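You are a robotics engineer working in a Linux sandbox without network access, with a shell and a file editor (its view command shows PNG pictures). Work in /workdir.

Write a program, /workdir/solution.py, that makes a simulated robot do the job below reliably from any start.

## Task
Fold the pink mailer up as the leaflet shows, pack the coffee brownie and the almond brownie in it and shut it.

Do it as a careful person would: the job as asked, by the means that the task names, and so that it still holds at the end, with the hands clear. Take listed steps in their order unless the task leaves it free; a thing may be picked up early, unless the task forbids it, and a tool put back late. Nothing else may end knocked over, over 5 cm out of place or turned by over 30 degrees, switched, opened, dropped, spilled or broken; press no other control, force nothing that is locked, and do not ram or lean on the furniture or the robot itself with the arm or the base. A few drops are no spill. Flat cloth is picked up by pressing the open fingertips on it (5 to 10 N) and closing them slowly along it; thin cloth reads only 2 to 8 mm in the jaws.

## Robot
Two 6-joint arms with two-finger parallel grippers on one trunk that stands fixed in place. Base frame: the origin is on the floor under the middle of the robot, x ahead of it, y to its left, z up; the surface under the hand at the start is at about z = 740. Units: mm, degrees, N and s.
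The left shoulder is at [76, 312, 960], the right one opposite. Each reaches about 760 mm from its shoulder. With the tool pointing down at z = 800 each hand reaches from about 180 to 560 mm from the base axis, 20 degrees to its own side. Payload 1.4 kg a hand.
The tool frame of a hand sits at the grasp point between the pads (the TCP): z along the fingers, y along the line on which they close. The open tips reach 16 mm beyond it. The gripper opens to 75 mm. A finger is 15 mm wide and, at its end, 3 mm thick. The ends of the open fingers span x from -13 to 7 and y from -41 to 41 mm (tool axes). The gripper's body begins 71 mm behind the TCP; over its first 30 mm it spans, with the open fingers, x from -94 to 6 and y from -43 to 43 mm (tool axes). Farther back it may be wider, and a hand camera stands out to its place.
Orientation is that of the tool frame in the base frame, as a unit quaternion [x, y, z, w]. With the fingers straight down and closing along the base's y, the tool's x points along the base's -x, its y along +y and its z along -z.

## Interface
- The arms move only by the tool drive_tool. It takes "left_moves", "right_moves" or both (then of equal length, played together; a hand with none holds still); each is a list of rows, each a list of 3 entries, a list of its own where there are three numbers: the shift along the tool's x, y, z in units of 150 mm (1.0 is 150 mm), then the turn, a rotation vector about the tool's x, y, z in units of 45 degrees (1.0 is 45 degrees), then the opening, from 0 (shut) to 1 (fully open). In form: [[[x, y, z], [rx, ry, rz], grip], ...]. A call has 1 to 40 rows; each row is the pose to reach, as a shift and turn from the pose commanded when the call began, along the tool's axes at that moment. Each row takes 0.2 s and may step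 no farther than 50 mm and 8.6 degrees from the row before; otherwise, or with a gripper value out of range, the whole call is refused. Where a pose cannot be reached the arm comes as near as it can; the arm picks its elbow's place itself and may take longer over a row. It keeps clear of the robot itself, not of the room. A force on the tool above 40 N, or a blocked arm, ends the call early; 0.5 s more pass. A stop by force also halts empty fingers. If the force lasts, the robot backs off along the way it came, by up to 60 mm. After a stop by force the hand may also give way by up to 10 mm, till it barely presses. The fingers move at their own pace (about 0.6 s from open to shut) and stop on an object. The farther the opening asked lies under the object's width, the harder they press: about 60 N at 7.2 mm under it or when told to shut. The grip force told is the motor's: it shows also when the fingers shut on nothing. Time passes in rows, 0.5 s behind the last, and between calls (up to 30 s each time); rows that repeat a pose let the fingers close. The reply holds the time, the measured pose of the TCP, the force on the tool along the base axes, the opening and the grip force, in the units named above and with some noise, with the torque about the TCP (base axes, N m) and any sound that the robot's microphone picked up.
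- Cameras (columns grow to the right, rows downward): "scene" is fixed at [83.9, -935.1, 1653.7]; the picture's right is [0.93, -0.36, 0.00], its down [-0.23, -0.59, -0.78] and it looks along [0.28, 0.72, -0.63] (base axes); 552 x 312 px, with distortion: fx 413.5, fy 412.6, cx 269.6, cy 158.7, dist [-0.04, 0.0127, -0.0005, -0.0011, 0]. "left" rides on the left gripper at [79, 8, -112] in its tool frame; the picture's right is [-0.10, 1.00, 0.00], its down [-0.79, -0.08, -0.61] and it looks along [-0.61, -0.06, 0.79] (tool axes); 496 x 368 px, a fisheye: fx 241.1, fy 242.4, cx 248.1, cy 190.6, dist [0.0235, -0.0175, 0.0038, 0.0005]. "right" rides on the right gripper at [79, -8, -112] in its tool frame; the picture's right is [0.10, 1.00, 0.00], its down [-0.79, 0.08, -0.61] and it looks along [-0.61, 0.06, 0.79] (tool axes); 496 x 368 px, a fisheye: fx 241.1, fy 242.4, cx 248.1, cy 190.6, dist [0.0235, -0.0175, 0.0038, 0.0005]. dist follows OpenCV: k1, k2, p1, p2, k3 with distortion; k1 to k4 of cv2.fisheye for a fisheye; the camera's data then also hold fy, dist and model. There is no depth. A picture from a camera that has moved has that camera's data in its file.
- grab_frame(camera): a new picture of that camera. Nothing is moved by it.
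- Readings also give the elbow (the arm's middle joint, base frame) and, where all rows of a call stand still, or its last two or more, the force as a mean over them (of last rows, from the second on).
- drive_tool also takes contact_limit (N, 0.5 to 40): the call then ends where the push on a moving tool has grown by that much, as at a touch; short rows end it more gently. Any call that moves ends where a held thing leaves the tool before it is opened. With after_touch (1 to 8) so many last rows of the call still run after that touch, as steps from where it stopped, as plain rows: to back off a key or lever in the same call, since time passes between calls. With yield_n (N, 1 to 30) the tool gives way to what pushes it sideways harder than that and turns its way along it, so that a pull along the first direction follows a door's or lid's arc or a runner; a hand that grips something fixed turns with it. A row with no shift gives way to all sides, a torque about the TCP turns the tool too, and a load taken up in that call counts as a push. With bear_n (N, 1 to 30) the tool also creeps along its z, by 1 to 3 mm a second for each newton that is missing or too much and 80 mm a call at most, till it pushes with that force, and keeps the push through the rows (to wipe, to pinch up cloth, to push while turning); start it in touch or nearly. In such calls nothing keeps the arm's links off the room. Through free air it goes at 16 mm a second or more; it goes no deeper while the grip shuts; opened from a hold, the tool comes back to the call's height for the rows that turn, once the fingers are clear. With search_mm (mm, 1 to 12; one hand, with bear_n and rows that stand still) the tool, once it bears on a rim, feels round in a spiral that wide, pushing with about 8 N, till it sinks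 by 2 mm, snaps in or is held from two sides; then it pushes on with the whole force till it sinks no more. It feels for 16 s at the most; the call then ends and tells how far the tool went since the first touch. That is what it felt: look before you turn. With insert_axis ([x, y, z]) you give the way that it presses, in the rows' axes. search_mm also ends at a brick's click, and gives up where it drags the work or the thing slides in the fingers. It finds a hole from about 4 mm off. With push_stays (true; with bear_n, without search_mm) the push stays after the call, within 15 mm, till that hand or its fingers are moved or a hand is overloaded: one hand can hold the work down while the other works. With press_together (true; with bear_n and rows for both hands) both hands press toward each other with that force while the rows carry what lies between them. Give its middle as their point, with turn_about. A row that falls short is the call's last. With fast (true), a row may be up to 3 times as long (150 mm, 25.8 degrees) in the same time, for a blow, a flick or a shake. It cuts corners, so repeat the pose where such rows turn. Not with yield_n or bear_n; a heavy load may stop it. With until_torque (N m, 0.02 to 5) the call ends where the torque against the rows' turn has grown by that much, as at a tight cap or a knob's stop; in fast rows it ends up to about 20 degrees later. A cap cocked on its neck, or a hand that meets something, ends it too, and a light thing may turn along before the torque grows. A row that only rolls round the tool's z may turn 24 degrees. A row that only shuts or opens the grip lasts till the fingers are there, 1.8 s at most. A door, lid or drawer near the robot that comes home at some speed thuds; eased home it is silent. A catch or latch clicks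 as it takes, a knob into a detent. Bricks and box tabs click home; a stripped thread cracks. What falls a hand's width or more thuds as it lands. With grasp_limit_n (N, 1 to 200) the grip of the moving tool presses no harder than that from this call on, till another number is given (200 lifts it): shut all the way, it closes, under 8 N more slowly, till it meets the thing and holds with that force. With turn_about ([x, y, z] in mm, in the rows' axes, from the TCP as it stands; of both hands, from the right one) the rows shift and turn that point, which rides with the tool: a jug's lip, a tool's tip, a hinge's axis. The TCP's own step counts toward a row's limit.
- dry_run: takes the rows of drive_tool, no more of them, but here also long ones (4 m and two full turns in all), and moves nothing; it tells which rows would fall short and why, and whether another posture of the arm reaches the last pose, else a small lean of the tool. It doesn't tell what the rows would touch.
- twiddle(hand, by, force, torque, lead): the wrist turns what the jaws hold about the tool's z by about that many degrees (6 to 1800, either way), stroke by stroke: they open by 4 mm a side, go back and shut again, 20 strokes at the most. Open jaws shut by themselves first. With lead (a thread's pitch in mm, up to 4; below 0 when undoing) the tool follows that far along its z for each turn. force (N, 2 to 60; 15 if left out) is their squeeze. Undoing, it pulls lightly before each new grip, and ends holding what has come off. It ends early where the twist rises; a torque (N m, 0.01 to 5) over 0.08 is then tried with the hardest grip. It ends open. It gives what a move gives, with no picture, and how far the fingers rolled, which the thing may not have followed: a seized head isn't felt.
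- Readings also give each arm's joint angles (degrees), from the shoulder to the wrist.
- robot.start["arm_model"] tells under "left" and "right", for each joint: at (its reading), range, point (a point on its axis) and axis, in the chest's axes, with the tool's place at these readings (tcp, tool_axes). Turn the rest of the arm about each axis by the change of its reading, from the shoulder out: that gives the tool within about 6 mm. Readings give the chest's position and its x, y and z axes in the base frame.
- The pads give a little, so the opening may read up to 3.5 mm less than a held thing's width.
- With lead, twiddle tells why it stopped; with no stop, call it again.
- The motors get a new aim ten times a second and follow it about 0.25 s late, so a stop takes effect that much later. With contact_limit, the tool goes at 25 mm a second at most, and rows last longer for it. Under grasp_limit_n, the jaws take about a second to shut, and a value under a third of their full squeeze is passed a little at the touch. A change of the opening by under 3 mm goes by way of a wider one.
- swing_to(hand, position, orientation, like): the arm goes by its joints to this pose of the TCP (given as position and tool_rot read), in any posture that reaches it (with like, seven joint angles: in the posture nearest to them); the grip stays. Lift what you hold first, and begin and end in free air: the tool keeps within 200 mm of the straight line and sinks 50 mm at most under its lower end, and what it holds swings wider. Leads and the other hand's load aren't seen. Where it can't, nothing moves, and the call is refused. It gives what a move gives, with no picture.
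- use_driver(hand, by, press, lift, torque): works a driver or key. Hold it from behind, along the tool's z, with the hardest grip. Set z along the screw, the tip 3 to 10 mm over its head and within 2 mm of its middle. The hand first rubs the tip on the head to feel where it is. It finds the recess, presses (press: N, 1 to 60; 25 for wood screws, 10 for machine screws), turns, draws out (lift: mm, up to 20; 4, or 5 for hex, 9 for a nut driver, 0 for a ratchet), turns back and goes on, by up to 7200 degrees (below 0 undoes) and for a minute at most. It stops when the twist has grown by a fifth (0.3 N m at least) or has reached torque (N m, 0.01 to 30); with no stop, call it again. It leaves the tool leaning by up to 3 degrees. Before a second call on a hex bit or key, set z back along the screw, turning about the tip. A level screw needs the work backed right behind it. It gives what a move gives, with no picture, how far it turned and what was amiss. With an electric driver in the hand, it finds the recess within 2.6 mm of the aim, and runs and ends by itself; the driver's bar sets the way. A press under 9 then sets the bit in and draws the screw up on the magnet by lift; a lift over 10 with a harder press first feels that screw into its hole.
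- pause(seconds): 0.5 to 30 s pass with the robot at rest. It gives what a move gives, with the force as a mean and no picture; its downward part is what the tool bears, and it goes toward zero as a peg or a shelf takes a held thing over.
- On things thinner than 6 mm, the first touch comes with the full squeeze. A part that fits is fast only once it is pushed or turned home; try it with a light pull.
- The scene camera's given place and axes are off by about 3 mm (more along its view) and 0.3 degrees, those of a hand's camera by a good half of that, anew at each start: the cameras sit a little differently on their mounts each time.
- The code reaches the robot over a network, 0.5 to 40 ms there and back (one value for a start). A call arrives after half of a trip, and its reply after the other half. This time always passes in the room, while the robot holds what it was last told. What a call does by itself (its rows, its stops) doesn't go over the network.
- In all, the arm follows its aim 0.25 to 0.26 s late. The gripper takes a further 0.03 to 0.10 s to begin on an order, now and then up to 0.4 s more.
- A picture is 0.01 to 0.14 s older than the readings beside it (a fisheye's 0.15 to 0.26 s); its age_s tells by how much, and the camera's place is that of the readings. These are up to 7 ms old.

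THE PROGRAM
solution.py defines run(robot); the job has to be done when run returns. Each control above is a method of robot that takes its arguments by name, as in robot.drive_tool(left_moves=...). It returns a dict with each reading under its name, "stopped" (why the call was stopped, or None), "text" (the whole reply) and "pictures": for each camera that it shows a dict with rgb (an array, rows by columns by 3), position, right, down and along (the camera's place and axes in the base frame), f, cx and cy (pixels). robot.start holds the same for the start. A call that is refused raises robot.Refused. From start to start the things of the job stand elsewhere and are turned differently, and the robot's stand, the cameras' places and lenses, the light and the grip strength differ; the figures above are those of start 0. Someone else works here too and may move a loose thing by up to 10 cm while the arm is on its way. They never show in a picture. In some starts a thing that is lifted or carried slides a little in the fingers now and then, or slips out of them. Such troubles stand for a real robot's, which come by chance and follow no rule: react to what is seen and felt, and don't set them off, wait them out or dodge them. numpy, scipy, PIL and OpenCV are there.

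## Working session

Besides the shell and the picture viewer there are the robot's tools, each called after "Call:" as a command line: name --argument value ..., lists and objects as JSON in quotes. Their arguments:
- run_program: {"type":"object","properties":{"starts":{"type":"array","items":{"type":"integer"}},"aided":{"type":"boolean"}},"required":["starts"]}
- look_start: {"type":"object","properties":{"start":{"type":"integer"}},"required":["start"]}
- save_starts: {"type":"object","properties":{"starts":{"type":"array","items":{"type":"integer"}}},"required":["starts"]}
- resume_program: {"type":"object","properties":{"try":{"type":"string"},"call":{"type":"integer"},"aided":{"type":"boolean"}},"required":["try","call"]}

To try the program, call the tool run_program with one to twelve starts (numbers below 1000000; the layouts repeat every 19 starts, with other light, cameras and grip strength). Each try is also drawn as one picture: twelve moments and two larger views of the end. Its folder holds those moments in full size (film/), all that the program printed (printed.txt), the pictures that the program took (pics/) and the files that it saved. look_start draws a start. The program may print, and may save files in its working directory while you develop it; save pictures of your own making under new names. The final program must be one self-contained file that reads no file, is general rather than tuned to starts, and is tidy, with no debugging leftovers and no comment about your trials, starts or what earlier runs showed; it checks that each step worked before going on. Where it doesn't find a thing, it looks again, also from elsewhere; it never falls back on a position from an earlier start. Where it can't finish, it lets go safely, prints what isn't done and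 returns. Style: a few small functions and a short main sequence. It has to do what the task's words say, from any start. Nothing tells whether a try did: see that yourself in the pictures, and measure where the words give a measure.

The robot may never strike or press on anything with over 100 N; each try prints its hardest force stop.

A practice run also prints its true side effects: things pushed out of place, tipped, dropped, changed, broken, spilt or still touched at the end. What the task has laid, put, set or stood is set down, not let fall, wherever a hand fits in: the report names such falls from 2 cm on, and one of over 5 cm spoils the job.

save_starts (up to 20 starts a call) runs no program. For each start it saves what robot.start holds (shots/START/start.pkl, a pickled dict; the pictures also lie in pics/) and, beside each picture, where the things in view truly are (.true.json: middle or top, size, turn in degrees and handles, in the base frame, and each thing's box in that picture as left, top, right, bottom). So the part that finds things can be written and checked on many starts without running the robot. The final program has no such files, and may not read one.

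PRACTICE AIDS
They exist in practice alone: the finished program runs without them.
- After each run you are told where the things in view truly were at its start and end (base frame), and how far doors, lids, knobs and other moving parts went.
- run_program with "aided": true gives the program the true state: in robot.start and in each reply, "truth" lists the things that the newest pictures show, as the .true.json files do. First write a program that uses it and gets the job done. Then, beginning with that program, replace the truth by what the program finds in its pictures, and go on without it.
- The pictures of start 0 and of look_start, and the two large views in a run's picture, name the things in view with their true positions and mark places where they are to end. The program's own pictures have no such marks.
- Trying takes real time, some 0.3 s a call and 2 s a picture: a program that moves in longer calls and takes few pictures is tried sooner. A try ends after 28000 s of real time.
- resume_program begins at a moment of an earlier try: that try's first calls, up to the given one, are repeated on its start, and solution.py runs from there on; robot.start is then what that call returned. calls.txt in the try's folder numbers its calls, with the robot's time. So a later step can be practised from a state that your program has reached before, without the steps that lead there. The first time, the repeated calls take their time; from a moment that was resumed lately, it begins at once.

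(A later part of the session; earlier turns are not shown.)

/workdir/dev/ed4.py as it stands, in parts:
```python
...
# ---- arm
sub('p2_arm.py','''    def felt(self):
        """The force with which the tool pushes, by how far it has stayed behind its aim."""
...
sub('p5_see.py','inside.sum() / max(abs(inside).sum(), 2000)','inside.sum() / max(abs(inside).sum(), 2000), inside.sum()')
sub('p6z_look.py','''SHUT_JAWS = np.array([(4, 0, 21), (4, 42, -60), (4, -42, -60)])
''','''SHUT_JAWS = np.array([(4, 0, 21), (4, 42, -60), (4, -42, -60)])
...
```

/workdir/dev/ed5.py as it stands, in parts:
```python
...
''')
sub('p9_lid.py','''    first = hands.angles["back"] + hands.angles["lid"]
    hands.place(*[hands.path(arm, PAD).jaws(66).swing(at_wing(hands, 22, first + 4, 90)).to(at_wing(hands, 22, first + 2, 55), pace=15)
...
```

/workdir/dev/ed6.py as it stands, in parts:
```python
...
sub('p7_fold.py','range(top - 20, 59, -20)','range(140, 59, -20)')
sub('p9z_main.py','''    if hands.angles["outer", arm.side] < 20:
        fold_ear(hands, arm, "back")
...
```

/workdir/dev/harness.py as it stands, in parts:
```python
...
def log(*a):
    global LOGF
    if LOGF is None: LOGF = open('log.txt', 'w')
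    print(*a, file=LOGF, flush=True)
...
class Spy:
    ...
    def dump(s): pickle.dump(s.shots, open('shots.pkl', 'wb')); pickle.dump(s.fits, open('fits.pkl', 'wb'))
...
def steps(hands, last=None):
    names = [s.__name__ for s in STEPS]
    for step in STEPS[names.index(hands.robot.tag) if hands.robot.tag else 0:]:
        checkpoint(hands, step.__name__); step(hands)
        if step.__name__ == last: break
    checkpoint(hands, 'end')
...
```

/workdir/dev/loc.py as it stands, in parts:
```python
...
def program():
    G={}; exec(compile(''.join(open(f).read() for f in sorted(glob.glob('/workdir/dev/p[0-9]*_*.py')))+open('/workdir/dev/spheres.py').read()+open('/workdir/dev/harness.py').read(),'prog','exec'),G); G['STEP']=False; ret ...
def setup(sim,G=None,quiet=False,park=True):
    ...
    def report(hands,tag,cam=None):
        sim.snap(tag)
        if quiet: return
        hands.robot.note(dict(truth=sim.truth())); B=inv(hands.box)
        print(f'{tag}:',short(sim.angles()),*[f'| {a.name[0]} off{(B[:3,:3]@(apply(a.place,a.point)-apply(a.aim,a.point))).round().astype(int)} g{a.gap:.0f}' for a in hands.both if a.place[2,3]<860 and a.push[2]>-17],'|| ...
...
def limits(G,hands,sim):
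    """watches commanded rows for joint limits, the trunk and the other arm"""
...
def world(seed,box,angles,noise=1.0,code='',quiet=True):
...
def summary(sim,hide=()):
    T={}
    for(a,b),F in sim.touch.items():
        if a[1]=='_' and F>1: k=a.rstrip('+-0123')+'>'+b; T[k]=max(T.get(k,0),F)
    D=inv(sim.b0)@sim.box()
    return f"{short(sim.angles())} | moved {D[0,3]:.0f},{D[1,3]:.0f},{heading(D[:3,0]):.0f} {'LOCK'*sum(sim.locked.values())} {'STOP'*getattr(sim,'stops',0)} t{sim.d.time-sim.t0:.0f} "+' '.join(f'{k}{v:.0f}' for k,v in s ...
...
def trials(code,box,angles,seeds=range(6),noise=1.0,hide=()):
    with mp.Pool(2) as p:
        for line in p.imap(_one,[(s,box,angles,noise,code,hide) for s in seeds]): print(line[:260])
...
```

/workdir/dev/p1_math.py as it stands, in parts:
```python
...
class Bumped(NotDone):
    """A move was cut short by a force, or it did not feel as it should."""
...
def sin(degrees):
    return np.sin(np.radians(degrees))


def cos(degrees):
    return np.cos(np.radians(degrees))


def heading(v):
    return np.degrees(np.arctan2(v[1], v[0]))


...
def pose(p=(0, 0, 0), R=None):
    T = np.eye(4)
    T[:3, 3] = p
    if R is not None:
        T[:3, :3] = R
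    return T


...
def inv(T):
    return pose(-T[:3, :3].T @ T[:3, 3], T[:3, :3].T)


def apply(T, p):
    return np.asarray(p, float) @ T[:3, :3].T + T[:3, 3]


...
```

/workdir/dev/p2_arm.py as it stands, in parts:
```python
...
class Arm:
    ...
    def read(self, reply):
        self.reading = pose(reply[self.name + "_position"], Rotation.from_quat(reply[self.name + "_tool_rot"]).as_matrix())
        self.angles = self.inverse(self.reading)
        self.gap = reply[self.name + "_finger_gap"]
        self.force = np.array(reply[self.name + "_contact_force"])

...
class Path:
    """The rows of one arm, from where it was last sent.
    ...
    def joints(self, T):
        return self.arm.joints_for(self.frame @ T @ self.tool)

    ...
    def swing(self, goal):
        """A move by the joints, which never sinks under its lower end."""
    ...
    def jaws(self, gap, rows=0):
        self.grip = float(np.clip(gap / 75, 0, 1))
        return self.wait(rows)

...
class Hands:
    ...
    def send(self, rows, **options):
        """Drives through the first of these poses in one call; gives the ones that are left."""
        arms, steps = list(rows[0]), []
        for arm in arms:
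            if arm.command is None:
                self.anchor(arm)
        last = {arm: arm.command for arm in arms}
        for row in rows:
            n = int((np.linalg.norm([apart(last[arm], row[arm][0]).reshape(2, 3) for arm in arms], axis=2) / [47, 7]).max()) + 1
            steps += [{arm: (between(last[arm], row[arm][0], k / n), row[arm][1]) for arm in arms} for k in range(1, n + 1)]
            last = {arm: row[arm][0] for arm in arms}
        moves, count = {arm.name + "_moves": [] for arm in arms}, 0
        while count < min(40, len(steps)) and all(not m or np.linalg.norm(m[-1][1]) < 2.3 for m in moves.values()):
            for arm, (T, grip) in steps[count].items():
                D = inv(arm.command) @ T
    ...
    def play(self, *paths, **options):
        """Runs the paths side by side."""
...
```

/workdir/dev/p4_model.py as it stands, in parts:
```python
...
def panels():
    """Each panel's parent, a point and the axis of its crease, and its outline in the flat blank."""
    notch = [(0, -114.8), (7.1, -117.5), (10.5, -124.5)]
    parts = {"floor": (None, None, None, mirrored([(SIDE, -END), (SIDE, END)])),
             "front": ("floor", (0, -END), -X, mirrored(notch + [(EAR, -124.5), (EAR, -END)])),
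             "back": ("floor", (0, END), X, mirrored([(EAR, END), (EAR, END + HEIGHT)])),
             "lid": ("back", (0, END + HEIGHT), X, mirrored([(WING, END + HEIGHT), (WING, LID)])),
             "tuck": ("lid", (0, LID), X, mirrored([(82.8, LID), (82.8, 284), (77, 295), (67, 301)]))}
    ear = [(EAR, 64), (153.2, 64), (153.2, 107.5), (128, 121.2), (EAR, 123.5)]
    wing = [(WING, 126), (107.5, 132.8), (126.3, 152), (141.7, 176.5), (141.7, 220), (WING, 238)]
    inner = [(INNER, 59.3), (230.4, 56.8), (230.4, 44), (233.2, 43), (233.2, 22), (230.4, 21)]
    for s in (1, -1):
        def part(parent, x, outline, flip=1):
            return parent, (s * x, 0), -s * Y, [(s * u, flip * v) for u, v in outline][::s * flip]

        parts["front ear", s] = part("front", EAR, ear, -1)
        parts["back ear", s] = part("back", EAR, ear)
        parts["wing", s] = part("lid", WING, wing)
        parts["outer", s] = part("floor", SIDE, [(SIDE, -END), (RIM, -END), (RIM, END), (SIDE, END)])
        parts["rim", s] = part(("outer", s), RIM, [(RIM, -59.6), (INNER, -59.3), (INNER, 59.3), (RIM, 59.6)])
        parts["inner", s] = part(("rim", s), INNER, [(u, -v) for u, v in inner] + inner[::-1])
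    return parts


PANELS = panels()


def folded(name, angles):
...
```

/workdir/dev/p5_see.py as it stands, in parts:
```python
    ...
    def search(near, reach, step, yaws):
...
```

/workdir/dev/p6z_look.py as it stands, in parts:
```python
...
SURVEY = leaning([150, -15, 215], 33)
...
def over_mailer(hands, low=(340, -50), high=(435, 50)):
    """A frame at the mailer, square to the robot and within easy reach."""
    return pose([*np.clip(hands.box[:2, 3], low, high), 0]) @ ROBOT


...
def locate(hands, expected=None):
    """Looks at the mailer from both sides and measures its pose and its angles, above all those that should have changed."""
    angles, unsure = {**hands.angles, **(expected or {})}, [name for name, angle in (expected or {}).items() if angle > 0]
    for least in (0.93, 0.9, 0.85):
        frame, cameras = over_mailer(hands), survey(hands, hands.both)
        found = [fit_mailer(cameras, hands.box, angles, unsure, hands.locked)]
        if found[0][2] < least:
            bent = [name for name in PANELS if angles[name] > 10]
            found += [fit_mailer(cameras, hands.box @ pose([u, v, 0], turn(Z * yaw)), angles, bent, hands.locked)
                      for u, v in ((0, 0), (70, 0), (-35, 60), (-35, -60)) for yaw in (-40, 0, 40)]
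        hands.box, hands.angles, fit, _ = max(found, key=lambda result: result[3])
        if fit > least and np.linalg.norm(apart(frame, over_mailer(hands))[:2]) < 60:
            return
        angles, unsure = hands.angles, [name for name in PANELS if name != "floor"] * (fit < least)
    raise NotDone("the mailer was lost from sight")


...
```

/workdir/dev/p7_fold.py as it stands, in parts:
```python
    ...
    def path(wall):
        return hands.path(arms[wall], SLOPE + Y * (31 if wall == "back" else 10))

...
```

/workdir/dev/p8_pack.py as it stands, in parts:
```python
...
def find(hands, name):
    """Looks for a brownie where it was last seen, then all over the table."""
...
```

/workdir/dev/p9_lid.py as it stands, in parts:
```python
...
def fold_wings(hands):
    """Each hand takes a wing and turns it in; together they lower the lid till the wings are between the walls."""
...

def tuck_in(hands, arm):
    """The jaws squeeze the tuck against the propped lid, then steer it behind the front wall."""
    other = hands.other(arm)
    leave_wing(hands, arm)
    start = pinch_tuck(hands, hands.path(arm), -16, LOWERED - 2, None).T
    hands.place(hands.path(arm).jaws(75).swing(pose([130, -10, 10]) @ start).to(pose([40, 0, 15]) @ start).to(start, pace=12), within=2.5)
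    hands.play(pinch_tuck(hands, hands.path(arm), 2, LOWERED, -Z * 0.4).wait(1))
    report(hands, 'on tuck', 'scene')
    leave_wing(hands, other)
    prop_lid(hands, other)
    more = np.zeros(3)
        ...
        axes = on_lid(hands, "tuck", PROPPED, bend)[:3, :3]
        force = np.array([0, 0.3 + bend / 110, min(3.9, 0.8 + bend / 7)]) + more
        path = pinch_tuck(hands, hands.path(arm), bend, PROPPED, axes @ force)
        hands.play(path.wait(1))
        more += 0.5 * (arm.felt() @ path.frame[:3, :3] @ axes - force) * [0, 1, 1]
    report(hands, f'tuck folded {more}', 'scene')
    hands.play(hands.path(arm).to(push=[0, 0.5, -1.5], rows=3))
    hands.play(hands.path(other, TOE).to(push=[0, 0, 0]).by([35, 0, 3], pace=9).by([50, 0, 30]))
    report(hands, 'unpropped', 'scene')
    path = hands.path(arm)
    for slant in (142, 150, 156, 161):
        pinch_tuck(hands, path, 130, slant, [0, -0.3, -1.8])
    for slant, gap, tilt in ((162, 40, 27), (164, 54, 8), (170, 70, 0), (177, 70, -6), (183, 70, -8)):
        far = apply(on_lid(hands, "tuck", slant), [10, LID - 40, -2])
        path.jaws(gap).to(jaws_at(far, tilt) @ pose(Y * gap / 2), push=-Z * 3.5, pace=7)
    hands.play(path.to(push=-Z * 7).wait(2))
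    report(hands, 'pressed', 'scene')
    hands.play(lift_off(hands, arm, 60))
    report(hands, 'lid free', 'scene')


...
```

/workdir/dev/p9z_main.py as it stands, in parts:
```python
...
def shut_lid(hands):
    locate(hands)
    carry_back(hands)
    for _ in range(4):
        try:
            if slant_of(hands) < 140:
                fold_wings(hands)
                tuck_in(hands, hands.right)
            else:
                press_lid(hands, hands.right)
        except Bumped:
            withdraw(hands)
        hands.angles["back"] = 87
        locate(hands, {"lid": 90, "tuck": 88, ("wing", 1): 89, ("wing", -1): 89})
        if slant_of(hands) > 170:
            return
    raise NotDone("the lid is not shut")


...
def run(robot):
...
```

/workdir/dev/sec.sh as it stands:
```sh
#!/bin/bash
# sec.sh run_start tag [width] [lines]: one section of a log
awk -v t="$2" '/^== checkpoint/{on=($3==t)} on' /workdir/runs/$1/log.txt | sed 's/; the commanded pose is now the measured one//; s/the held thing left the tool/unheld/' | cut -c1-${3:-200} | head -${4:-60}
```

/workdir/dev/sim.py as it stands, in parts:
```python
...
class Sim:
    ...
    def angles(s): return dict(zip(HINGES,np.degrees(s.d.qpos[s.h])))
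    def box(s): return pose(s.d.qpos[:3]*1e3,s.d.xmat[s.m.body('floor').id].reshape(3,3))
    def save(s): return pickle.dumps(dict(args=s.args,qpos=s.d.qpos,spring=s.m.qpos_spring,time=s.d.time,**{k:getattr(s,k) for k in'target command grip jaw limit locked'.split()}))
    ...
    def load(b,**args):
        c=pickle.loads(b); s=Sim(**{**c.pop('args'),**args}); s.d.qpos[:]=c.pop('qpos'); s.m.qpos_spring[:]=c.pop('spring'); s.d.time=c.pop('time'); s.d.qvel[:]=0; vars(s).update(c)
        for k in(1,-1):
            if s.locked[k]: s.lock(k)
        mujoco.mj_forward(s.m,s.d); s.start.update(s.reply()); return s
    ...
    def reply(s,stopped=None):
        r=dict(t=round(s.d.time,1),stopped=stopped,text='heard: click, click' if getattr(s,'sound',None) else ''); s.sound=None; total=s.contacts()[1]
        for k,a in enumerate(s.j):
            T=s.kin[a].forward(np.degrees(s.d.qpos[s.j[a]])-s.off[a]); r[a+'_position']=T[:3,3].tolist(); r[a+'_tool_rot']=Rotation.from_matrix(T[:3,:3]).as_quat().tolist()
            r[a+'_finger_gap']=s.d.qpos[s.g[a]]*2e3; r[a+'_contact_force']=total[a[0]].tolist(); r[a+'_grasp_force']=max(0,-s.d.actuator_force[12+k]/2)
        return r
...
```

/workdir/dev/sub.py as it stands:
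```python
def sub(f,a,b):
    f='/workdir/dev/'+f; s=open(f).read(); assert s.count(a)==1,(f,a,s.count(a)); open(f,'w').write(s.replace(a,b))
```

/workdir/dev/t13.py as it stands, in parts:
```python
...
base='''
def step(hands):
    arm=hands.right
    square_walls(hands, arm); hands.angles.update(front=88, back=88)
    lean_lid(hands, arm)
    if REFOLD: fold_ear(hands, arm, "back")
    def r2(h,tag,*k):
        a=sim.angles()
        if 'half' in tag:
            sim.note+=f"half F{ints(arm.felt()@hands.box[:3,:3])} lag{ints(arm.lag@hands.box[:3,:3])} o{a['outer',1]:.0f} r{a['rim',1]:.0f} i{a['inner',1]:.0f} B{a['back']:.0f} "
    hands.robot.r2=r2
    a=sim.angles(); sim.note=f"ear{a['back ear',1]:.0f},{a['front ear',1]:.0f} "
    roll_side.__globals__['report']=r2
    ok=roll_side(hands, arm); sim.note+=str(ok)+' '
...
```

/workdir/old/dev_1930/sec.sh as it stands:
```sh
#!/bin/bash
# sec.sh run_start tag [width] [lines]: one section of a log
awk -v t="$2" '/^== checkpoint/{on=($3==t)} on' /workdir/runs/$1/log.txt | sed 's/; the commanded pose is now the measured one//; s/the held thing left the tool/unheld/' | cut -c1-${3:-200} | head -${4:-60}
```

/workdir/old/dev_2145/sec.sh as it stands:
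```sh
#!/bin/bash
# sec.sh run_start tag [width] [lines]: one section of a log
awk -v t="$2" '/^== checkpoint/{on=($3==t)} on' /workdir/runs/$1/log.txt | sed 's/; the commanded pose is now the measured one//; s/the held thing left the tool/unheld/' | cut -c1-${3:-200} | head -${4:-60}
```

```bash
cd /workdir/dev; cat chain.py; cat > t22.py <<'E'
from loc import *
import pickle,glob
G=program()
for s in (3,4,6,8,10,13,14,15,17,18):
    ck=pickle.load(open(f'/workdir/runs/052_start{s}/ck_shut_lid.pkl','rb'))
    hands=G['Hands'].__new__(G['Hands']); vars(hands).update(ck['state']); hands.both=hands.left,hands.right=G['Arm'].__new__(G['Arm']),G['Arm'].__new__(G['Arm'])
    for a,v in zip(hands.both,ck['arms']): vars(a).update(v)
    print(s,np.round([*hands.box[:2,3],heading(hands.box[:,0])]),*[np.round(hands.path(a,G['PAD']).joints(G['at_wing'](hands,93,130))) for a in hands.both], np.round(hands.left.error[:6],1),np.round(hands.right.error[:6],1))
E
python3 t22.py
```

```text
"""kinematic dry run: trunk, limit, arm-arm clearance, leaflet need, the low zone, and hand-panel nearness"""
import sys,glob; sys.path.insert(0,'/workdir/dev')
from util import *
def program(extra=''):
    G={}; exec(compile(''.join(open(f).read() for f in sorted(glob.glob('/workdir/dev/p[0-9]*_*.py')))+open('/workdir/dev/spheres.py').read()+extra,'prog','exec'),G)
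    G.update(report=lambda *a,**k:None,note=lambda *a:None); return G
class Fake:
    start=start(17)
def rig(G):
    H=G['Hands']; W={}
    def reset(): W.clear(); W.update(told=999,arms=999,trunk=999,limit=99,far=0,table=99,low=[],t=0,at={})
    def play(self,*paths,**o):
        n=max(len(p.rows) for p in paths)
        for p in paths: p.wait(n-len(p.rows))
        f=sys._getframe(1)
        while f.f_code.co_name in('place','play','<lambda>'): f=f.f_back
        for i in range(n):
            for p in paths:
                a=p.arm; a.told=a.inverse(a.row(*p.rows[i])); a.angles=a.q; a.gap=max(a.grip*75,2) if a.grip or o.get('grasp_limit_n')!=20 and a.gap!=40 else 40; a.reading=a.forward(a.q)
            lim=min(min((p.arm.q-G['LOW']).min(),(G['HIGH']-p.arm.q).min(),p.arm.q[2]-21) for p in paths); v=dict(limit=lim)
            if i%2==0 or i==n-1:
                B=[a.balls(a.q,a.grip*75) for a in self.both]; A=np.vstack([b[7:] for b in B])
                v.update(told=G['clearance'](*[a.balls(getattr(a,'told',a.q),a.grip*75) for a in self.both]),arms=G['clearance'](*B),
                   trunk=(np.linalg.norm(np.maximum(0,abs(A[:,:3]-[10,0,820])-[150,445,35]),axis=1)-A[:,3]).min(),table=(A[:,2]-A[:,3]-740)[A[:,3]>3].min())
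                W['far']=max(W['far'],(A[:,0]+A[:,3]/.875-(A[:,2]-740)*.554)[abs(A[:,1])-A[:,3]<300].max(initial=0)); W['low'].append(A[A[:,2]-A[:,3]<772])
            for k in v:
                if v[k]<W[k]: W[k]=v[k]; W['at'][k]=f'{f.f_code.co_name}:{f.f_lineno-f.f_code.co_firstlineno}.{i}/{n}'
        W['t']+=n*.2+.5; self.heard='click'
    H.play=play; H.place=lambda self,*p,**k: play(self,*p); G['Arm'].felt=lambda a:a.push; G['Arm'].lag=property(lambda a:np.array([0,0,-4.])); H.look=lambda *a: None
    def fresh(x,y,yaw,angles,st=None):
        if st: Fake.start=st
        h=H(Fake); h.box=G['pose']([x,y,741.5],G['turn'](G['Z']*yaw)); h.angles={n:angles.get(n,angles.get(n[0],0)) for n in G['PANELS']}
        reset()
        if not st: h.play(*[G['Path'](a,G['over_mailer'](h)).jaws(0).swing(G['SURVEY']) for a in h.both]); reset()
        return h
    return fresh,W,reset
def line(W,far):
    return f"t{W['t']:.0f} "+(f"far+{W['far']-far:.0f} " if W['far']>far-5 else '')+' '.join(f"{k}={W[k]:.0f}@{W['at'][k]}" for k,l in dict(told=14,arms=10,trunk=28,limit=.01,table=2).items() if W[k]<l)
FOOT=[698,770,704,654,716,769,822,642,752,592,675,708,613,722,768,708,817,700,610]
def whole(s):
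    G=program(); fresh,W,reset=rig(G); T=truth(s); m=T['pink mailer']; h=fresh(*m['centre'][:2],m['yaw'],{},start(s)); h.far=FOOT[s]
    h.brownies={n:G['lying'](*T[n+' brownie']['centre'][:2],T[n+' brownie']['yaw']) for n in('almond','coffee')}
    G['see_table']=lambda h:G['stand_aside'](h,*h.both); G['fit_blank']=lambda *a:None; G['find_brownie']=lambda c,n,*a:h.brownies[n]
    G['fit_mailer']=lambda c,b,a,u=(),locked=():(b,a,1,1)
    class C: pose=np.eye(4); card=np.zeros((9,9),np.float32); project=lambda p:p[:,:2]*0
    G['Hands'].look=lambda *a:C; out=[]
    def cal(h):
        G['stand_aside'](h,*h.both)
        for a in h.both:
            fr=G['over_mailer'](h,(340,-30-40*a.side),(400,30-40*a.side)); V=[v for v in G['VIEWS'] if G['Path'](a,fr).room(v)>2]; a.sights=[0]*9
            if len(V)<9: out.append(f'   views {a.name} {len(V)}')
            for v in V: h.place(G['Path'](a,fr).swing(v))
            h.play(G['Path'](a,fr).swing(G['SURVEY'])); G['stand_aside'](h,a)
    total=0
    for step in (cal,)+G['STEPS'][1:]:
        reset()
        try: step(h)
        except G['NotDone'] as e: out.append(f'   {step.__name__} NOTDONE {e}')
        l=line(W,h.far); total+=W['t']
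        if len(l.split())>1: out.append(f'   {step.__name__} {l}')
    return f'{s} F{h.far} t{total:.0f}\n'+'\n'.join(out)
if __name__=='__main__':
    import multiprocessing as mp
    with mp.Pool(2) as p:
        for l in p.imap(whole,map(int,sys.argv[1:])): print(l)
3 [453.  -1. -97.] [ 41.  39. 143. -82. 126.   7.] [ 46.  36. 141. -73. 143.  22.] [0.2 0.1 0.1 0.  0.5 1.6] [ 1.5  0.8 -0.1  0.7  2.9 -5.4]
4 [450. -18. -93.] [ 42.  39. 139. -73. 133.   8.] [ 46.  37. 145. -81. 138.  13.] [-0.3 -0.1 -1.3 -3.2 -1.5  1.3] [ 0.5  0.   0.2  1.3  1.8 -0.2]
6 [453.  -8. -94.] [ 48.  37. 144. -82. 137.  11.] [ 45.  37. 145. -77. 140.  15.] [-0.6 -0.4  0.4  1.7 -1.4 -0.3] [ 0.5  0.2 -0.1 -2.5  0.8 -1.9]
8 [451.  -7. -94.] [ 48.  37. 142. -80. 137.   4.] [ 45.  38. 144. -77. 140.  12.] [-0.6 -0.2  0.6  1.8 -2.3  6.6] [ 0.2  0.3  0.2 -1.8  0.6  0.6]
10 [452.  -8. -94.] [ 42.  36. 150. -88. 128.  15.] [ 48.  39. 139. -70. 143.  13.] [ 0.6 -0.1  0.   2.4  2.7 -5.7] [ 0.  -0.1 -0.  -3.5 -0.1  0.9]
13 [450.   8. -92.] [ 40.  38. 144. -78. 127.  10.] [ 50.  36. 144. -82. 142.  14.] [ 0.5  0.1 -0.2 -3.3  2.5 -0. ] [0.2 0.3 0.5 5.  1.2 0.2]
14 [449.  -3. -95.] [ 43.  37. 146. -85. 129.   8.] [ 50.  37. 143. -77. 146.  13.] [ 1.1  0.3 -0.1  2.8  1.7  1.9] [-0.9  0.2  0.   2.6 -0.6  2. ]
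15 [442. -17. -92.] [ 49.  37. 143. -79. 140.  11.] [ 46.  36. 148. -81. 138.  13.] [-0.3  0.1 -0.2  0.4 -1.7  0.7] [ 0.2  0.9 -0.4 -0.5  1.  -0.9]
17 [453. -13. -96.] [ 42.  40. 139. -75. 129.  10.] [ 46.  38. 141. -74. 142.  14.] [-0.6 -0.1  0.2 -4.  -1.6 -1.4] [ 0.1  0.2 -0.  -2.6  0.3 -0.4]
18 [443.  -1. -92.] [ 43.  39. 143. -79. 131.  15.] [ 45.  39. 141. -75. 137.  11.] [ 0.7  0.5 -0.3 -2.4  1.2 -4.9] [-0.4 -0.2  0.6 -2.7  1.4  0.2]
```

```bash
cd /workdir/dev; cat > ed9.py <<'E'
from sub import sub
sub('p6z_look.py','''        angles, unsure = hands.angles, [name for name in PANELS if name != "floor"] * (fit < least)
''','''        angles, unsure = hands.angles, [name for name in LARGE if fit < least]
''')
sub('p6z_look.py','''            bent = [name for name in PANELS if angles[name] > 10]
''','''            bent = [name for name in LARGE if angles[name] > 10]
''')
sub('p4_model.py','''PANELS = panels()
''','''PANELS = panels()
LARGE = [name for name in PANELS if name != "floor" and "ear" not in name[0]]
''')
sub('p2_arm.py','''        for arm in arms:
            arm.command = None if "out of reach" in self.reply["text"] else steps[count - 1][arm][0]
        return steps[count:]
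''','''        short = re.findall(r"out of reach.*?row (\\d+).*?short by ([\\d.]+) mm", self.reply["text"])
        for arm in arms:
            arm.command = None if "out of reach" in self.reply["text"] else steps[count - 1][arm][0]
        if any(float(distance) > 40 for _, distance in short):
            for arm in arms:
                arm.q = arm.angles
            raise Bumped("a pose is out of reach")
        return steps[min([count] + [int(row) for row, _ in short]):]
''')
E
python3 ed9.py; cat > t23.py <<'E'
from loc import *
R={(n,k):90 for n in('outer','rim','inner','front ear','back ear') for k in(1,-1)}
OPEN={'front':89,'back':86,'lid':-10,**R}
PRE='''
def put():
    B=sim.box()
    for i,v in enumerate((-19,31)):
        a=sim.m.joint(f'b{i}').qposadr[0]; y=heading(B[:3,0]); sim.d.qpos[a:a+7]=[*(apply(B,[0,v,12])/1e3),cos(y/2),0,0,sin(y/2)]
    sim.run(0.2)
def begin_lid(hands,err):
    put(); hands.box=hands.box@pose(err)
    hands.play(*[Path(a,over_mailer(hands)).jaws(0).swing(SURVEY) for a in hands.both])
'''
STEP='''
def step(hands):
    begin_lid(hands,ERR); fold_wings(hands); tuck_in(hands,hands.right); sim.note='z%.0f '%PZ
_lift=lift_off
def lift_off(hands,arm,up=90):
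    global PZ; PZ=apply(inv(hands.box)@arm.place,arm.point)[2]; return _lift(hands,arm,up)
'''
if __name__=='__main__':
    import sys
    for err in ([0,0,0],[0,-6,0],[0,6,0],[0,0,5],[0,0,-5]):
        print(err); trials(PRE+STEP+f'ERR={err}',(455,0,-92),OPEN,seeds=range(4),hide=())
E
time python3 t23.py 2>&1 | sed 's/RF_ear=[0-9]* //; s/[LR][FB]E=[0-9]* //g; s/[LR]\(outer\|rim\|inner\)=[0-9]* //g' | cut -c1-200
```

```text
[0, 0, 0]
0: z71 F=86 B=86 lid=92 tuck=86 Rwing=88 Lwing=88 | moved -4,10,5 LOCKLOCK  t64 told25 | r_finger>Rwing:16 l_finger>Lwing:16 r_finger>tuck:6 l_finger>Lrim:9 r_finger>lid:16
1: z72 F=86 B=86 lid=93 tuck=86 Rwing=88 Lwing=88 | moved -3,5,2 LOCKLOCK  t64 limit0 told24 | r_finger>Rwing:16 l_finger>Lwing:16 r_finger>tuck:8 l_finger>Lrim:8 r_finger>li
2: z72 F=86 B=86 lid=92 tuck=86 Rwing=88 Lwing=88 | moved -2,6,2 LOCKLOCK  t66 limit-7 | r_finger>Rwing:15 l_finger>Lwing:17 r_finger>tuck:8 l_finger>Lrim:7 r_finger>lid:12
3: z70 F=86 B=86 lid=92 tuck=86 Rwing=87 Lwing=87 | moved -3,13,7 LOCKLOCK  t64  | r_finger>Rwing:17 l_finger>Lwing:16 r_finger>tuck:10 l_finger>Lrim:15 r_finger>lid:16 r_fin
[0, -6, 0]
0: z71 F=86 B=86 lid=92 tuck=86 Rwing=87 Lwing=88 | moved -4,3,5 LOCKLOCK  t64 told25 | r_finger>Rwing:15 l_finger>Lwing:16 r_finger>tuck:6 l_finger>Lrim:9 r_finger>lid:22
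1: z72 F=86 B=86 lid=93 tuck=86 Rwing=88 Lwing=88 | moved -3,2,3 LOCKLOCK  t64 limit0 told24 trunk33 | r_finger>Rwing:15 l_finger>Lwing:16 r_finger>tuck:6 l_finger>Lrim:7 r_f
2: z72 F=86 B=86 lid=93 tuck=86 Rwing=88 Lwing=88 | moved -2,-2,2 LOCKLOCK  t66 limit-7 | r_finger>Rwing:14 l_finger>Lwing:15 r_finger>tuck:8 l_finger>Lrim:7 r_finger>lid:24
3: z70 F=86 B=86 lid=92 tuck=86 Rwing=87 Lwing=87 | moved -4,7,8 LOCKLOCK  t64  | r_finger>Rwing:17 l_finger>Lwing:16 r_finger>tuck:10 l_finger>Lrim:11 r_finger>lid:18 r_fing
[0, 6, 0]
0: z71 F=86 B=86 lid=92 tuck=86 Rwing=88 Lwing=88 | moved -4,16,5 LOCKLOCK  t64  | l_finger>Lwing:15 r_finger>Rwing:16 r_finger>tuck:6 l_finger>Lrim:9 r_finger>lid:13
1: z72 F=85 B=86 lid=92 tuck=86 Rwing=88 Lwing=88 | moved -3,12,4 LOCKLOCK  t64 limit1 told25 | r_finger>Rwing:17 l_finger>Lwing:16 r_finger>tuck:6 l_finger>Lrim:12 r_finger>
2: z72 F=86 B=86 lid=92 tuck=86 Rwing=88 Lwing=88 | moved -2,11,3 LOCKLOCK  t66 limit-7 | r_finger>Rwing:16 l_finger>Lwing:17 r_finger>tuck:8 l_finger>Lrim:8 r_finger>lid:14
3: z70 F=86 B=86 lid=93 tuck=86 Rwing=88 Lwing=88 | moved -3,19,7 LOCKLOCK  t64  | r_finger>Rwing:18 l_finger>Lwing:16 r_finger>tuck:7 l_finger>Lrim:12 r_finger>lid:21 r_fing
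[0, 0, 5]
0: z71 F=86 B=90 lid=86 tuck=37 Rwing=88 Lwing=88 | moved -6,21,8 LOCKLOCK  t64  | r_finger>Rwing:17 l_finger>Lwing:17 r_finger>tuck:6 l_finger>Lrim:11 r_finger>lid:8
1: z72 F=86 B=90 lid=86 tuck=39 Rwing=88 Lwing=88 | moved -7,20,7 LOCKLOCK  t64 told25 | l_finger>Lwing:17 r_finger>Rwing:17 r_finger>tuck:12 l_finger>Lrim:11 r_finger>lid:8
2: z71 F=86 B=90 lid=86 tuck=37 Rwing=88 Lwing=88 | moved -7,24,9 LOCKLOCK  t66 limit-7 | r_finger>Rwing:17 l_finger>Lwing:17 r_finger>tuck:9 l_finger>Lrim:9 r_finger>lid:8
3: z70 F=86 B=90 lid=86 tuck=32 Rwing=88 Lwing=88 | moved -8,27,11 LOCKLOCK  t64  | r_finger>Rwing:17 l_finger>Lwing:17 r_finger>tuck:6 l_finger>Lrim:10 r_finger>lid:8
[0, 0, -5]
0: z75 F=86 B=86 lid=92 tuck=86 Rwing=88 Lwing=88 | moved 0,0,1 LOCKLOCK  t64 told24 | r_finger>Rwing:13 l_finger>Lwing:15 r_finger>tuck:9 l_finger>Lrim:8 r_finger>lid:16
1: z76 F=86 B=86 lid=93 tuck=86 Rwing=88 Lwing=88 | moved 0,-2,0 LOCKLOCK  t64 limit0 told24 | r_finger>Rwing:14 l_finger>Lwing:15 r_finger>tuck:8 l_finger>Lrim:7 r_finger>li
2: z76 F=86 B=86 lid=92 tuck=86 Rwing=88 Lwing=88 | moved -0,-0,0 LOCKLOCK  t66 limit-7 | r_finger>Rwing:14 l_finger>Lwing:15 r_finger>tuck:5 l_finger>Lrim:15 r_finger>lid:17
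3: z75 F=86 B=86 lid=92 tuck=86 Rwing=87 Lwing=88 | moved -1,4,2 LOCKLOCK  t64 limit1 told25 | r_finger>Rwing:14 l_finger>Lwing:15 r_finger>tuck:9 l_finger>Lrim:8 r_finger>li
real	8m57.912s
user	16m50.726s
sys	0m0.493s
```

```bash
cd /workdir/dev; cat > ed10.py <<'E'
from sub import sub
sub('p9_lid.py','''def tuck_in(hands, arm):
    """The jaws squeeze the tuck against the propped lid, then steer it behind the front wall."""
''','''def fold_tuck(hands, arm):
    """The jaws squeeze the tuck against the lid, which the other hand props meanwhile."""
''')
sub('p9_lid.py','''    report(hands, 'unpropped', 'scene')
    path = hands.path(arm)
''','''    report(hands, 'unpropped', 'scene')


def tuck_in(hands, arm):
    """Steers the squeezed tuck behind the front wall, lets it spring against it, and presses the lid down."""
    path = hands.path(arm)
''')
sub('p9z_main.py','''                tuck_in(hands, hands.right)
''','''                fold_tuck(hands, hands.right)
                tuck_in(hands, hands.right)
''')
E
python3 ed10.py; cat > t24.py <<'E'
"""saves states at 'unpropped'; then tries variants of tuck_in from them"""
from loc import *
import t23,pickle,os,re
def make(a):
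    seed,err=a; sim,G,hands=world(seed,(460,0,-92),t23.OPEN,1.0,t23.PRE)
    G['begin_lid'](hands,err); G['fold_wings'](hands); G['fold_tuck'](hands,hands.right)
    state={k:v for k,v in vars(hands).items() if k not in('robot','left','right','both','reply')}
    pickle.dump((sim.save(),state,[vars(a) for a in hands.both]),open(f'/tmp/lid_{seed}.pkl','wb')); return summary(sim)
def restore(seed,code,quiet=True):
    b,state,arms=pickle.load(open(f'/tmp/lid_{seed}.pkl','rb')); sim=Sim.load(b); G=program(); exec(code,G); G,hands=setup(sim,G,quiet,park=False); limits(G,hands,sim)
    vars(hands).update(state)
    for a,v in zip(hands.both,arms): vars(a).update(v)
    sim.touch={}; sim.t0=sim.d.time; sim.b0=sim.box(); G['sim']=sim; return sim,G,hands
def brief(s): return re.sub(r'[LR]([FB]E|outer|rim|inner|wing)=\d+ |LOCK','',s)
def one(a):
    seed,shift,code=a; sim,G,hands=restore(seed,code); hands.box=hands.box@pose(shift)
    try: G['tuck_in'](hands,hands.right)
    except G['NotDone'] as e: sim.note='NOTDONE '+str(e)
    return f'{seed} {shift} '+getattr(sim,'note','')+brief(summary(sim))
def variants(code,cases):
    with mp.Pool(2) as p:
        for l in p.imap(one,[(s,sh,code) for s,sh in cases]): print(l[:220],flush=True)
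if __name__=='__main__':
    with mp.Pool(2) as p:
        for l in p.imap(make,[(0,[0,0,0]),(1,[0,0,5]),(2,[0,0,-5]),(3,[0,5,2])]): print(brief(l))
E
time python3 t24.py
```

```text
F=86 B=86 lid=48 tuck=113 | moved -1,9,6   t54  | r_finger>Rwing:16 l_finger>Lwing:16 r_finger>tuck:10 l_finger>Lrim:13 r_finger>lid:4
F=86 B=86 lid=49 tuck=98 | moved -2,11,7   t54  | r_finger>Rwing:17 l_finger>Lwing:16 r_finger>tuck:9 l_finger>Lrim:10 r_finger>lid:3
F=86 B=86 lid=44 tuck=137 | moved 4,-6,0   t56 limit-7 | r_finger>Rwing:14 l_finger>Lwing:15 r_finger>tuck:5 l_finger>Lrim:8 r_finger>lid:6
F=86 B=86 lid=50 tuck=95 | moved -4,23,11   t54  | r_finger>Rwing:18 l_finger>Lwing:17 r_finger>tuck:7 l_finger>Lrim:10 r_finger>lid:5
real	1m37.035s
user	3m4.907s
sys	0m0.189s
```

```bash
cd /workdir; for f in $(grep -l "unpropped" runs/0[45]*/log.txt | grep -v 052); do echo "== $f"; grep -E "on tuck|propped|tuck folded|pressed:|lid free|row [0-9]+:" $f | tail -14 | cut -c1-200; done | tail -80
```

```text
== runs/043_start17/log.txt
#325 on tuck: Tk=2 box=445,2,-89,0 | l tip(-94,-1,89) off(-9,-9,-10) F(2,8,-3) g2/32N
#334 propped: box=444,1,-89,0 | l tip(-93,-47,60) off(-6,-8,-5) F(3,2,-9) g0/14N
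#353 unpropped: box=443,1,-90,0 | l tip(-175,-33,98) off(-4,5,0) F(1,-1,0) g0/14N | r tip(0,10,138) off(-10,19,23) F(0,-1,-6) g34/0N
#373 pressed:  | l tip(-175,-38,99) off(-5,1,1) F(2,0,-1) g0/14N | r tip(11,-49,70) off(1,4,5) F(0,0,-9) g70/0N
#375 lid free:  | l tip(-175,-38,99) off(-5,1,1) F(2,0,-1) g0/13N | r tip(5,-46,131) off(-5,6,6) F(1,-1,-2) g70/0N
== runs/045_start17/log.txt
#323 on tuck: Tk=2 box=445,1,-89,0 | r tip(15,-4,203) off(5,6,3) F(-1,-1,-1) g75/0N
#332 propped:  | l tip(-91,-44,60) off(-6,-4,-3) F(3,1,-9) g0/14N
#354 unpropped:  | l tip(-171,-30,101) off(-2,10,5) F(1,-1,-1) g0/14N | r tip(14,-6,119) off(4,4,2) F(-1,0,-2) g36/2N
#374 pressed: Lid=91 Tk=88 | r tip(11,-43,66) off(1,10,1) F(0,-1,-7) g70/0N
#376 lid free:  | r tip(6,-45,133) off(-4,8,7) F(0,-1,-2) g70/0N
== runs/047_start17/log.txt
#284 pressed: Lbe=72 | l tip(-103,-7,60) off(-5,-3,3) F(3,2,-23) g48 | r tip(167,-24,106) off(0,4,0) F(0,-1,0) g0
#405 on tuck: 
#411 propped: alm=456,8,752,-92 cof=410,12,752,84 | l tip(-87,-42,62) off(-1,-2,0) F(1,1,-8) g0
#422 tuck folded [ 0.   0.6 -0.6]: Tk=136 alm=458,8,752,-92 cof=410,12,752,85 | r tip(11,-2,118) off(1,7,1) F(0,2,-2) g37
#425 unpropped: Lr=92 box=438,4,-98,0 alm=458,10,752,-92 cof=412,12,752,84 | l tip(-171,-35,94) off(-2,5,0) F(1,-1,0) g0 | r tip(9,-4,118) off(-1,6,1) F(0,-1,-1) g37
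#427 pressed: B=89 Lid=93 Tk=86 Rw=89 Lw=89 box=440,4,-98,0 alm=460,10,752,-92 cof=412,12,752,85 | l tip(-171,-37,95) off(-2,3,1) F(1,0,-1) g0 | r tip(7,-40,67) off(-2,13,1) F(0,-2,-7) g70
#429 lid free:  | r tip(3,-45,130) off(-6,9,5) F(1,-1,-2) g70
== runs/048_start1/log.txt
#349 pressed:  | l tip(-104,-10,56) off(-6,-6,0) F(3,2,-22) g48 | r tip(168,-18,113) off(2,11,6) F(-2,-1,-2) g0
#489 on tuck: 
#494 propped:  | l tip(-88,-45,60) off(-2,-6,-4) F(1,1,-8) g0
#503 tuck folded [ 0.  -0.   0.1]:  | r tip(16,-6,114) off(6,3,-2) F(-1,3,-1) g37
#505 unpropped:  | l tip(-170,-36,97) off(-2,4,2) F(1,-1,-1) g0 | r tip(14,-9,115) off(4,1,-2) F(0,0,-1) g37
#506 pressed:  | l tip(-170,-40,99) off(-1,-1,3) F(1,1,-1) g0 | r tip(11,-41,66) off(2,11,0) F(-1,-2,-7) g70
#507 lid free:  | r tip(7,-47,132) off(-2,6,6) F(0,-1,-2) g70
== runs/049_start0/log.txt
#372 pressed:  | l tip(-103,-12,56) off(-5,-8,-1) F(3,3,-23) g47 | r tip(166,-28,106) off(-1,0,0) F(0,0,0) g0
#505 on tuck: 
#512 propped:  | l tip(-88,-47,60) off(-2,-7,-4) F(1,2,-8) g0
#521 tuck folded [0.  0.4 0.6]:  | l tip(-87,-45,60) off(-1,-5,-4) F(0,1,-8) g0 | r tip(11,4,126) off(1,13,10) F(-1,4,-3) g38
#523 unpropped:  | l tip(-172,-34,96) off(-3,6,1) F(1,-1,0) g0 | r tip(9,-1,125) off(-1,8,8) F(0,0,-3) g37
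#524 pressed:  | l tip(-172,-39,97) off(-4,1,2) F(2,0,-1) g0 | r tip(8,-43,68) off(-2,9,1) F(0,-1,-7) g70
#525 lid free:  | r tip(5,-48,135) off(-5,5,10) F(0,0,-3) g70
== runs/049_start12/log.txt
#377 pressed:  | l tip(-106,-1,57) off(-9,4,1) F(5,0,-23) g47 | r tip(165,-26,106) off(0,3,0) F(0,-1,0) g0
#529 on tuck: 
#536 propped:  | l tip(-92,-49,62) off(-7,-9,-2) F(5,3,-11) g0
#545 tuck folded [0.  0.1 1.1]:  | l tip(-90,-46,62) off(-5,-6,-2) F(3,2,-10) g0 | r tip(15,0,124) off(5,10,8) F(-1,4,-3) g37
#547 unpropped:  | l tip(-172,-39,98) off(-3,2,3) F(3,0,-2) g0 | r tip(12,-5,122) off(2,4,5) F(-1,0,-3) g37
#548 pressed:  | l tip(-172,-44,99) off(-3,-3,4) F(4,2,-3) g0 | r tip(12,-46,64) off(3,8,-2) F(-1,-1,-6) g70
#549 lid free:  | r tip(6,-49,130) off(-3,5,5) F(0,-1,-2) g70
== runs/049_start5/log.txt
#475 pressed:  | l tip(-104,-8,58) off(-4,-5,1) F(2,2,-22) g49 | r tip(167,-23,106) off(1,6,0) F(0,-2,1) g0
  #542 t=1083.0 ['left hand out of reach, approached as far as the arm can: row 13 (row 13: joint 4 at its end (1 is at the shoulder); short by 7.0 mm and 3.0 degrees)'] @ fold_ear:13<raise_side:8<rai
  #638 t=1257.2 ['left hand out of reach, approached as far as the arm can: row 7 (row 7: joint 4 at its end (1 is at the shoulder); short by 8.0 mm and 1.0 degrees)'] @ fold_wings:3<shut_lid:2<steps:
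#648 on tuck:  | l tip(-94,-6,86) off(-9,-9,-13) F(1,7,-2) g2
#654 propped:  | l tip(-89,-44,61) off(-3,-5,-2) F(1,1,-8) g0
#663 tuck folded [ 0.  -0.4 -1.7]:  | r tip(12,6,121) off(2,16,4) F(0,0,-1) g40
#665 unpropped:  | l tip(-169,-41,91) off(-1,-2,-5) F(0,0,1) g0 | r tip(7,1,121) off(-3,11,5) F(0,-2,-1) g37
#666 pressed:  | r tip(0,-4,98) off(-9,50,31) F(-2,-6,-16) g70
#667 lid free:  | r tip(9,-43,122) off(-1,11,-4) F(0,-2,2) g70
== runs/049_start7/log.txt
#326 pressed:  | l tip(-103,-10,57) off(-6,-6,1) F(3,2,-23) g48 | r tip(164,-21,110) off(-2,8,4) F(1,-2,0) g0
#463 on tuck: 
#470 propped:  | l tip(-89,-41,62) off(-2,-2,0) F(1,1,-9) g0
#479 tuck folded [0.  0.6 0.5]:  | r tip(13,-7,121) off(3,3,4) F(-1,4,-3) g37
#481 unpropped:  | l tip(-173,-32,101) off(-2,8,7) F(1,-1,-2) g0 | r tip(11,-10,121) off(1,-1,4) F(0,1,-3) g37
#482 pressed:  | l tip(-172,-36,102) off(-2,3,8) F(2,0,-2) g0 | r tip(8,-43,66) off(0,11,0) F(0,-2,-7) g70
#483 lid free:  | r tip(4,-46,133) off(-4,8,8) F(0,-1,-2) g70
```

```bash
cd /workdir/dev; ./sec.sh 052_start3 pack_both 260 40 | tail -22;  ./sec.sh 052_start3 shut_lid 260 12; for s in 3 4 6 8 10 13 14 15 17 18; do python3 - $s <<'E'
import sys,re,numpy as np
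L=open(f'/workdir/runs/052_start{sys.argv[1]}/log.txt').read()
i=L.find('checkpoint shut_lid')
import pickle
S=pickle.load(open(f'/workdir/runs/052_start{sys.argv[1]}/shots.pkl','rb')); n=int(re.search(r'checkpoint shut_lid call (\d+)',L)[1])
T={}
for s in S:
    if s['n']<=n+8: T.update(s['truth'])
w=[T[k] for k in('right outer wall','left outer wall')]; c=(np.array(w[0]['pivot'])+w[1]['pivot'])[:2]/2; u=(np.array(w[0]['pivot'])-w[1]['pivot'])[:2]; u/=np.linalg.norm(u); v=np.array([-u[1],u[0]]); yaw=np.degrees(np.arctan2(u[1],u[0]))
print(sys.argv[1],[(k[:3],round((np.array(T[k]['centre'][:2])-c)@u),round((np.array(T[k]['centre'][:2])-c)@v),round((T[k]['yaw']-yaw+90)%180-90),round(T[k]['centre'][2])) for k in('coffee brownie','almond brownie')])
E
done
```

```text
== checkpoint pack_both call 386 t=829.9
#391 almond true (399,-452,750,-8,0) err [ 1.  -4.  -0.5] mark 0.39
#395 almond true (399,-452,750,-8,0) err [-2.  -4.  -0.5] mark 0.33
#397 gripped:  | r tip(459,-10,9) off(0,0,0) F(0,0,0) g40
#398 lifted: Rr=82 Ri=97 Lbe=90 Lo=90 Lr=80 Li=99 box=453,0,-97,0 | r tip(459,-7,24) off(0,4,1) F(0,0,1) g40
#402 down:  | r tip(0,29,14) off(2,0,0) F(0,0,-2) g40
#408 fit 0.96 0.2s true(449,1,-97) err(-0.1,3.1,-0.2) Rfe=90 Rbe=90 Ro=90 Rr=82[90] Ri=97[90] Lfe=90 Lo=90 Lr=80[90] Li=99[90]
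#412 almond true (483,-2,753,83,0) err [1.5 0.9 0. ] mark 0.45
#417 coffee true (383,441,750,0,0) err [1. 2. 0.] mark 0.5
#421 coffee true (383,441,750,0,0) err [6. 1. 0.] mark 0.38
#426 gripped:  | l tip(-431,-121,9) off(0,-2,0) F(0,0,0) g40
#427 lifted: alm=484,-2,752,83 | l tip(-430,-122,26) off(1,-3,2) F(0,1,-1) g40
#432 down:  | l tip(-2,-22,11) off(-3,-3,-3) F(0,0,-1) g40
#438 fit 0.95 0.2s true(449,1,-97) err(1.8,3.9,0.1) Rfe=90 Rbe=90 Ro=90 Rr=82[90] Ri=97[90] Lfe=90 Lo=90 Lr=80[90] Li=99[90]
#442 coffee true (436,8,753,-96,0) err [ 1.8 -1.   1.5] mark 0.32
== checkpoint shut_lid call 442 t=933.4
#448 fit 0.97 0.2s true(449,1,-97) err(1.0,2.3,0.1) Rfe=90 Rbe=90 Ro=90 Rr=82[90] Ri=97[90] Lfe=90 Lo=90 Lr=80[90] Li=99[90]
#453 gripped 2.4 2.4: alm=484,-4,752,83 cof=436,8,752,-96 | l tip(-106,66,128) off(1,-1,-3) F(0,0,1) g2 | r tip(104,70,133) off(-3,3,2) F(1,0,0) g2
#454 lowered:  | l tip(-87,-1,100) off(-1,-4,1) F(1,6,-3) g2 | r tip(86,1,105) off(0,-2,6) F(-1,5,-3) g2
#455 left the wing:  | r tip(221,-67,134) off(2,9,4) F(0,-2,0) g30
#457 on tuck: 
#458 left the wing:  | l tip(-222,-71,129) off(-3,4,0) F(0,-1,1) g30
#464 propped:  | l tip(-84,-48,62) off(1,-9,-1) F(0,2,-9) g0
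#473 tuck folded [ 0.   0.3 -0.3]:  | r tip(16,-6,116) off(6,4,0) F(-1,3,-2) g36
#475 unpropped:  | l tip(-173,-38,92) off(-5,3,-2) F(1,0,0) g0 | r tip(14,-7,117) off(4,2,0) F(-1,0,-2) g36
#476 pressed:  | l tip(-173,-42,94) off(-4,-2,-1) F(2,1,-1) g0 | r tip(10,-43,76) off(2,11,9) F(-1,-1,-10) g70
#477 lid free:  | r tip(5,-47,128) off(-3,7,2) F(0,-1,-1) g70
3 [('cof', -6, -18, 0, 753), ('alm', -1, 32, -1, 753)]
4 [('cof', -9, -21, 1, 753), ('alm', -1, 29, 0, 753)]
6 [('cof', -3, -20, 1, 753), ('alm', 1, 28, 1, 753)]
8 [('cof', -8, -19, 1, 753), ('alm', 3, 36, -1, 753)]
10 [('cof', 2, -19, 2, 753), ('alm', -1, 30, 0, 753)]
13 [('cof', -7, -24, 1, 753), ('alm', 2, 27, 0, 753)]
14 [('cof', -10, -28, 0, 753), ('alm', 5, 27, -1, 753)]
15 [('cof', -4, -17, 1, 753), ('alm', 3, 31, -2, 753)]
17 [('cof', -7, -20, 1, 753), ('alm', 4, 32, -2, 753)]
18 [('cof', -3, -21, 2, 753), ('alm', 1, 29, -3, 753)]
```

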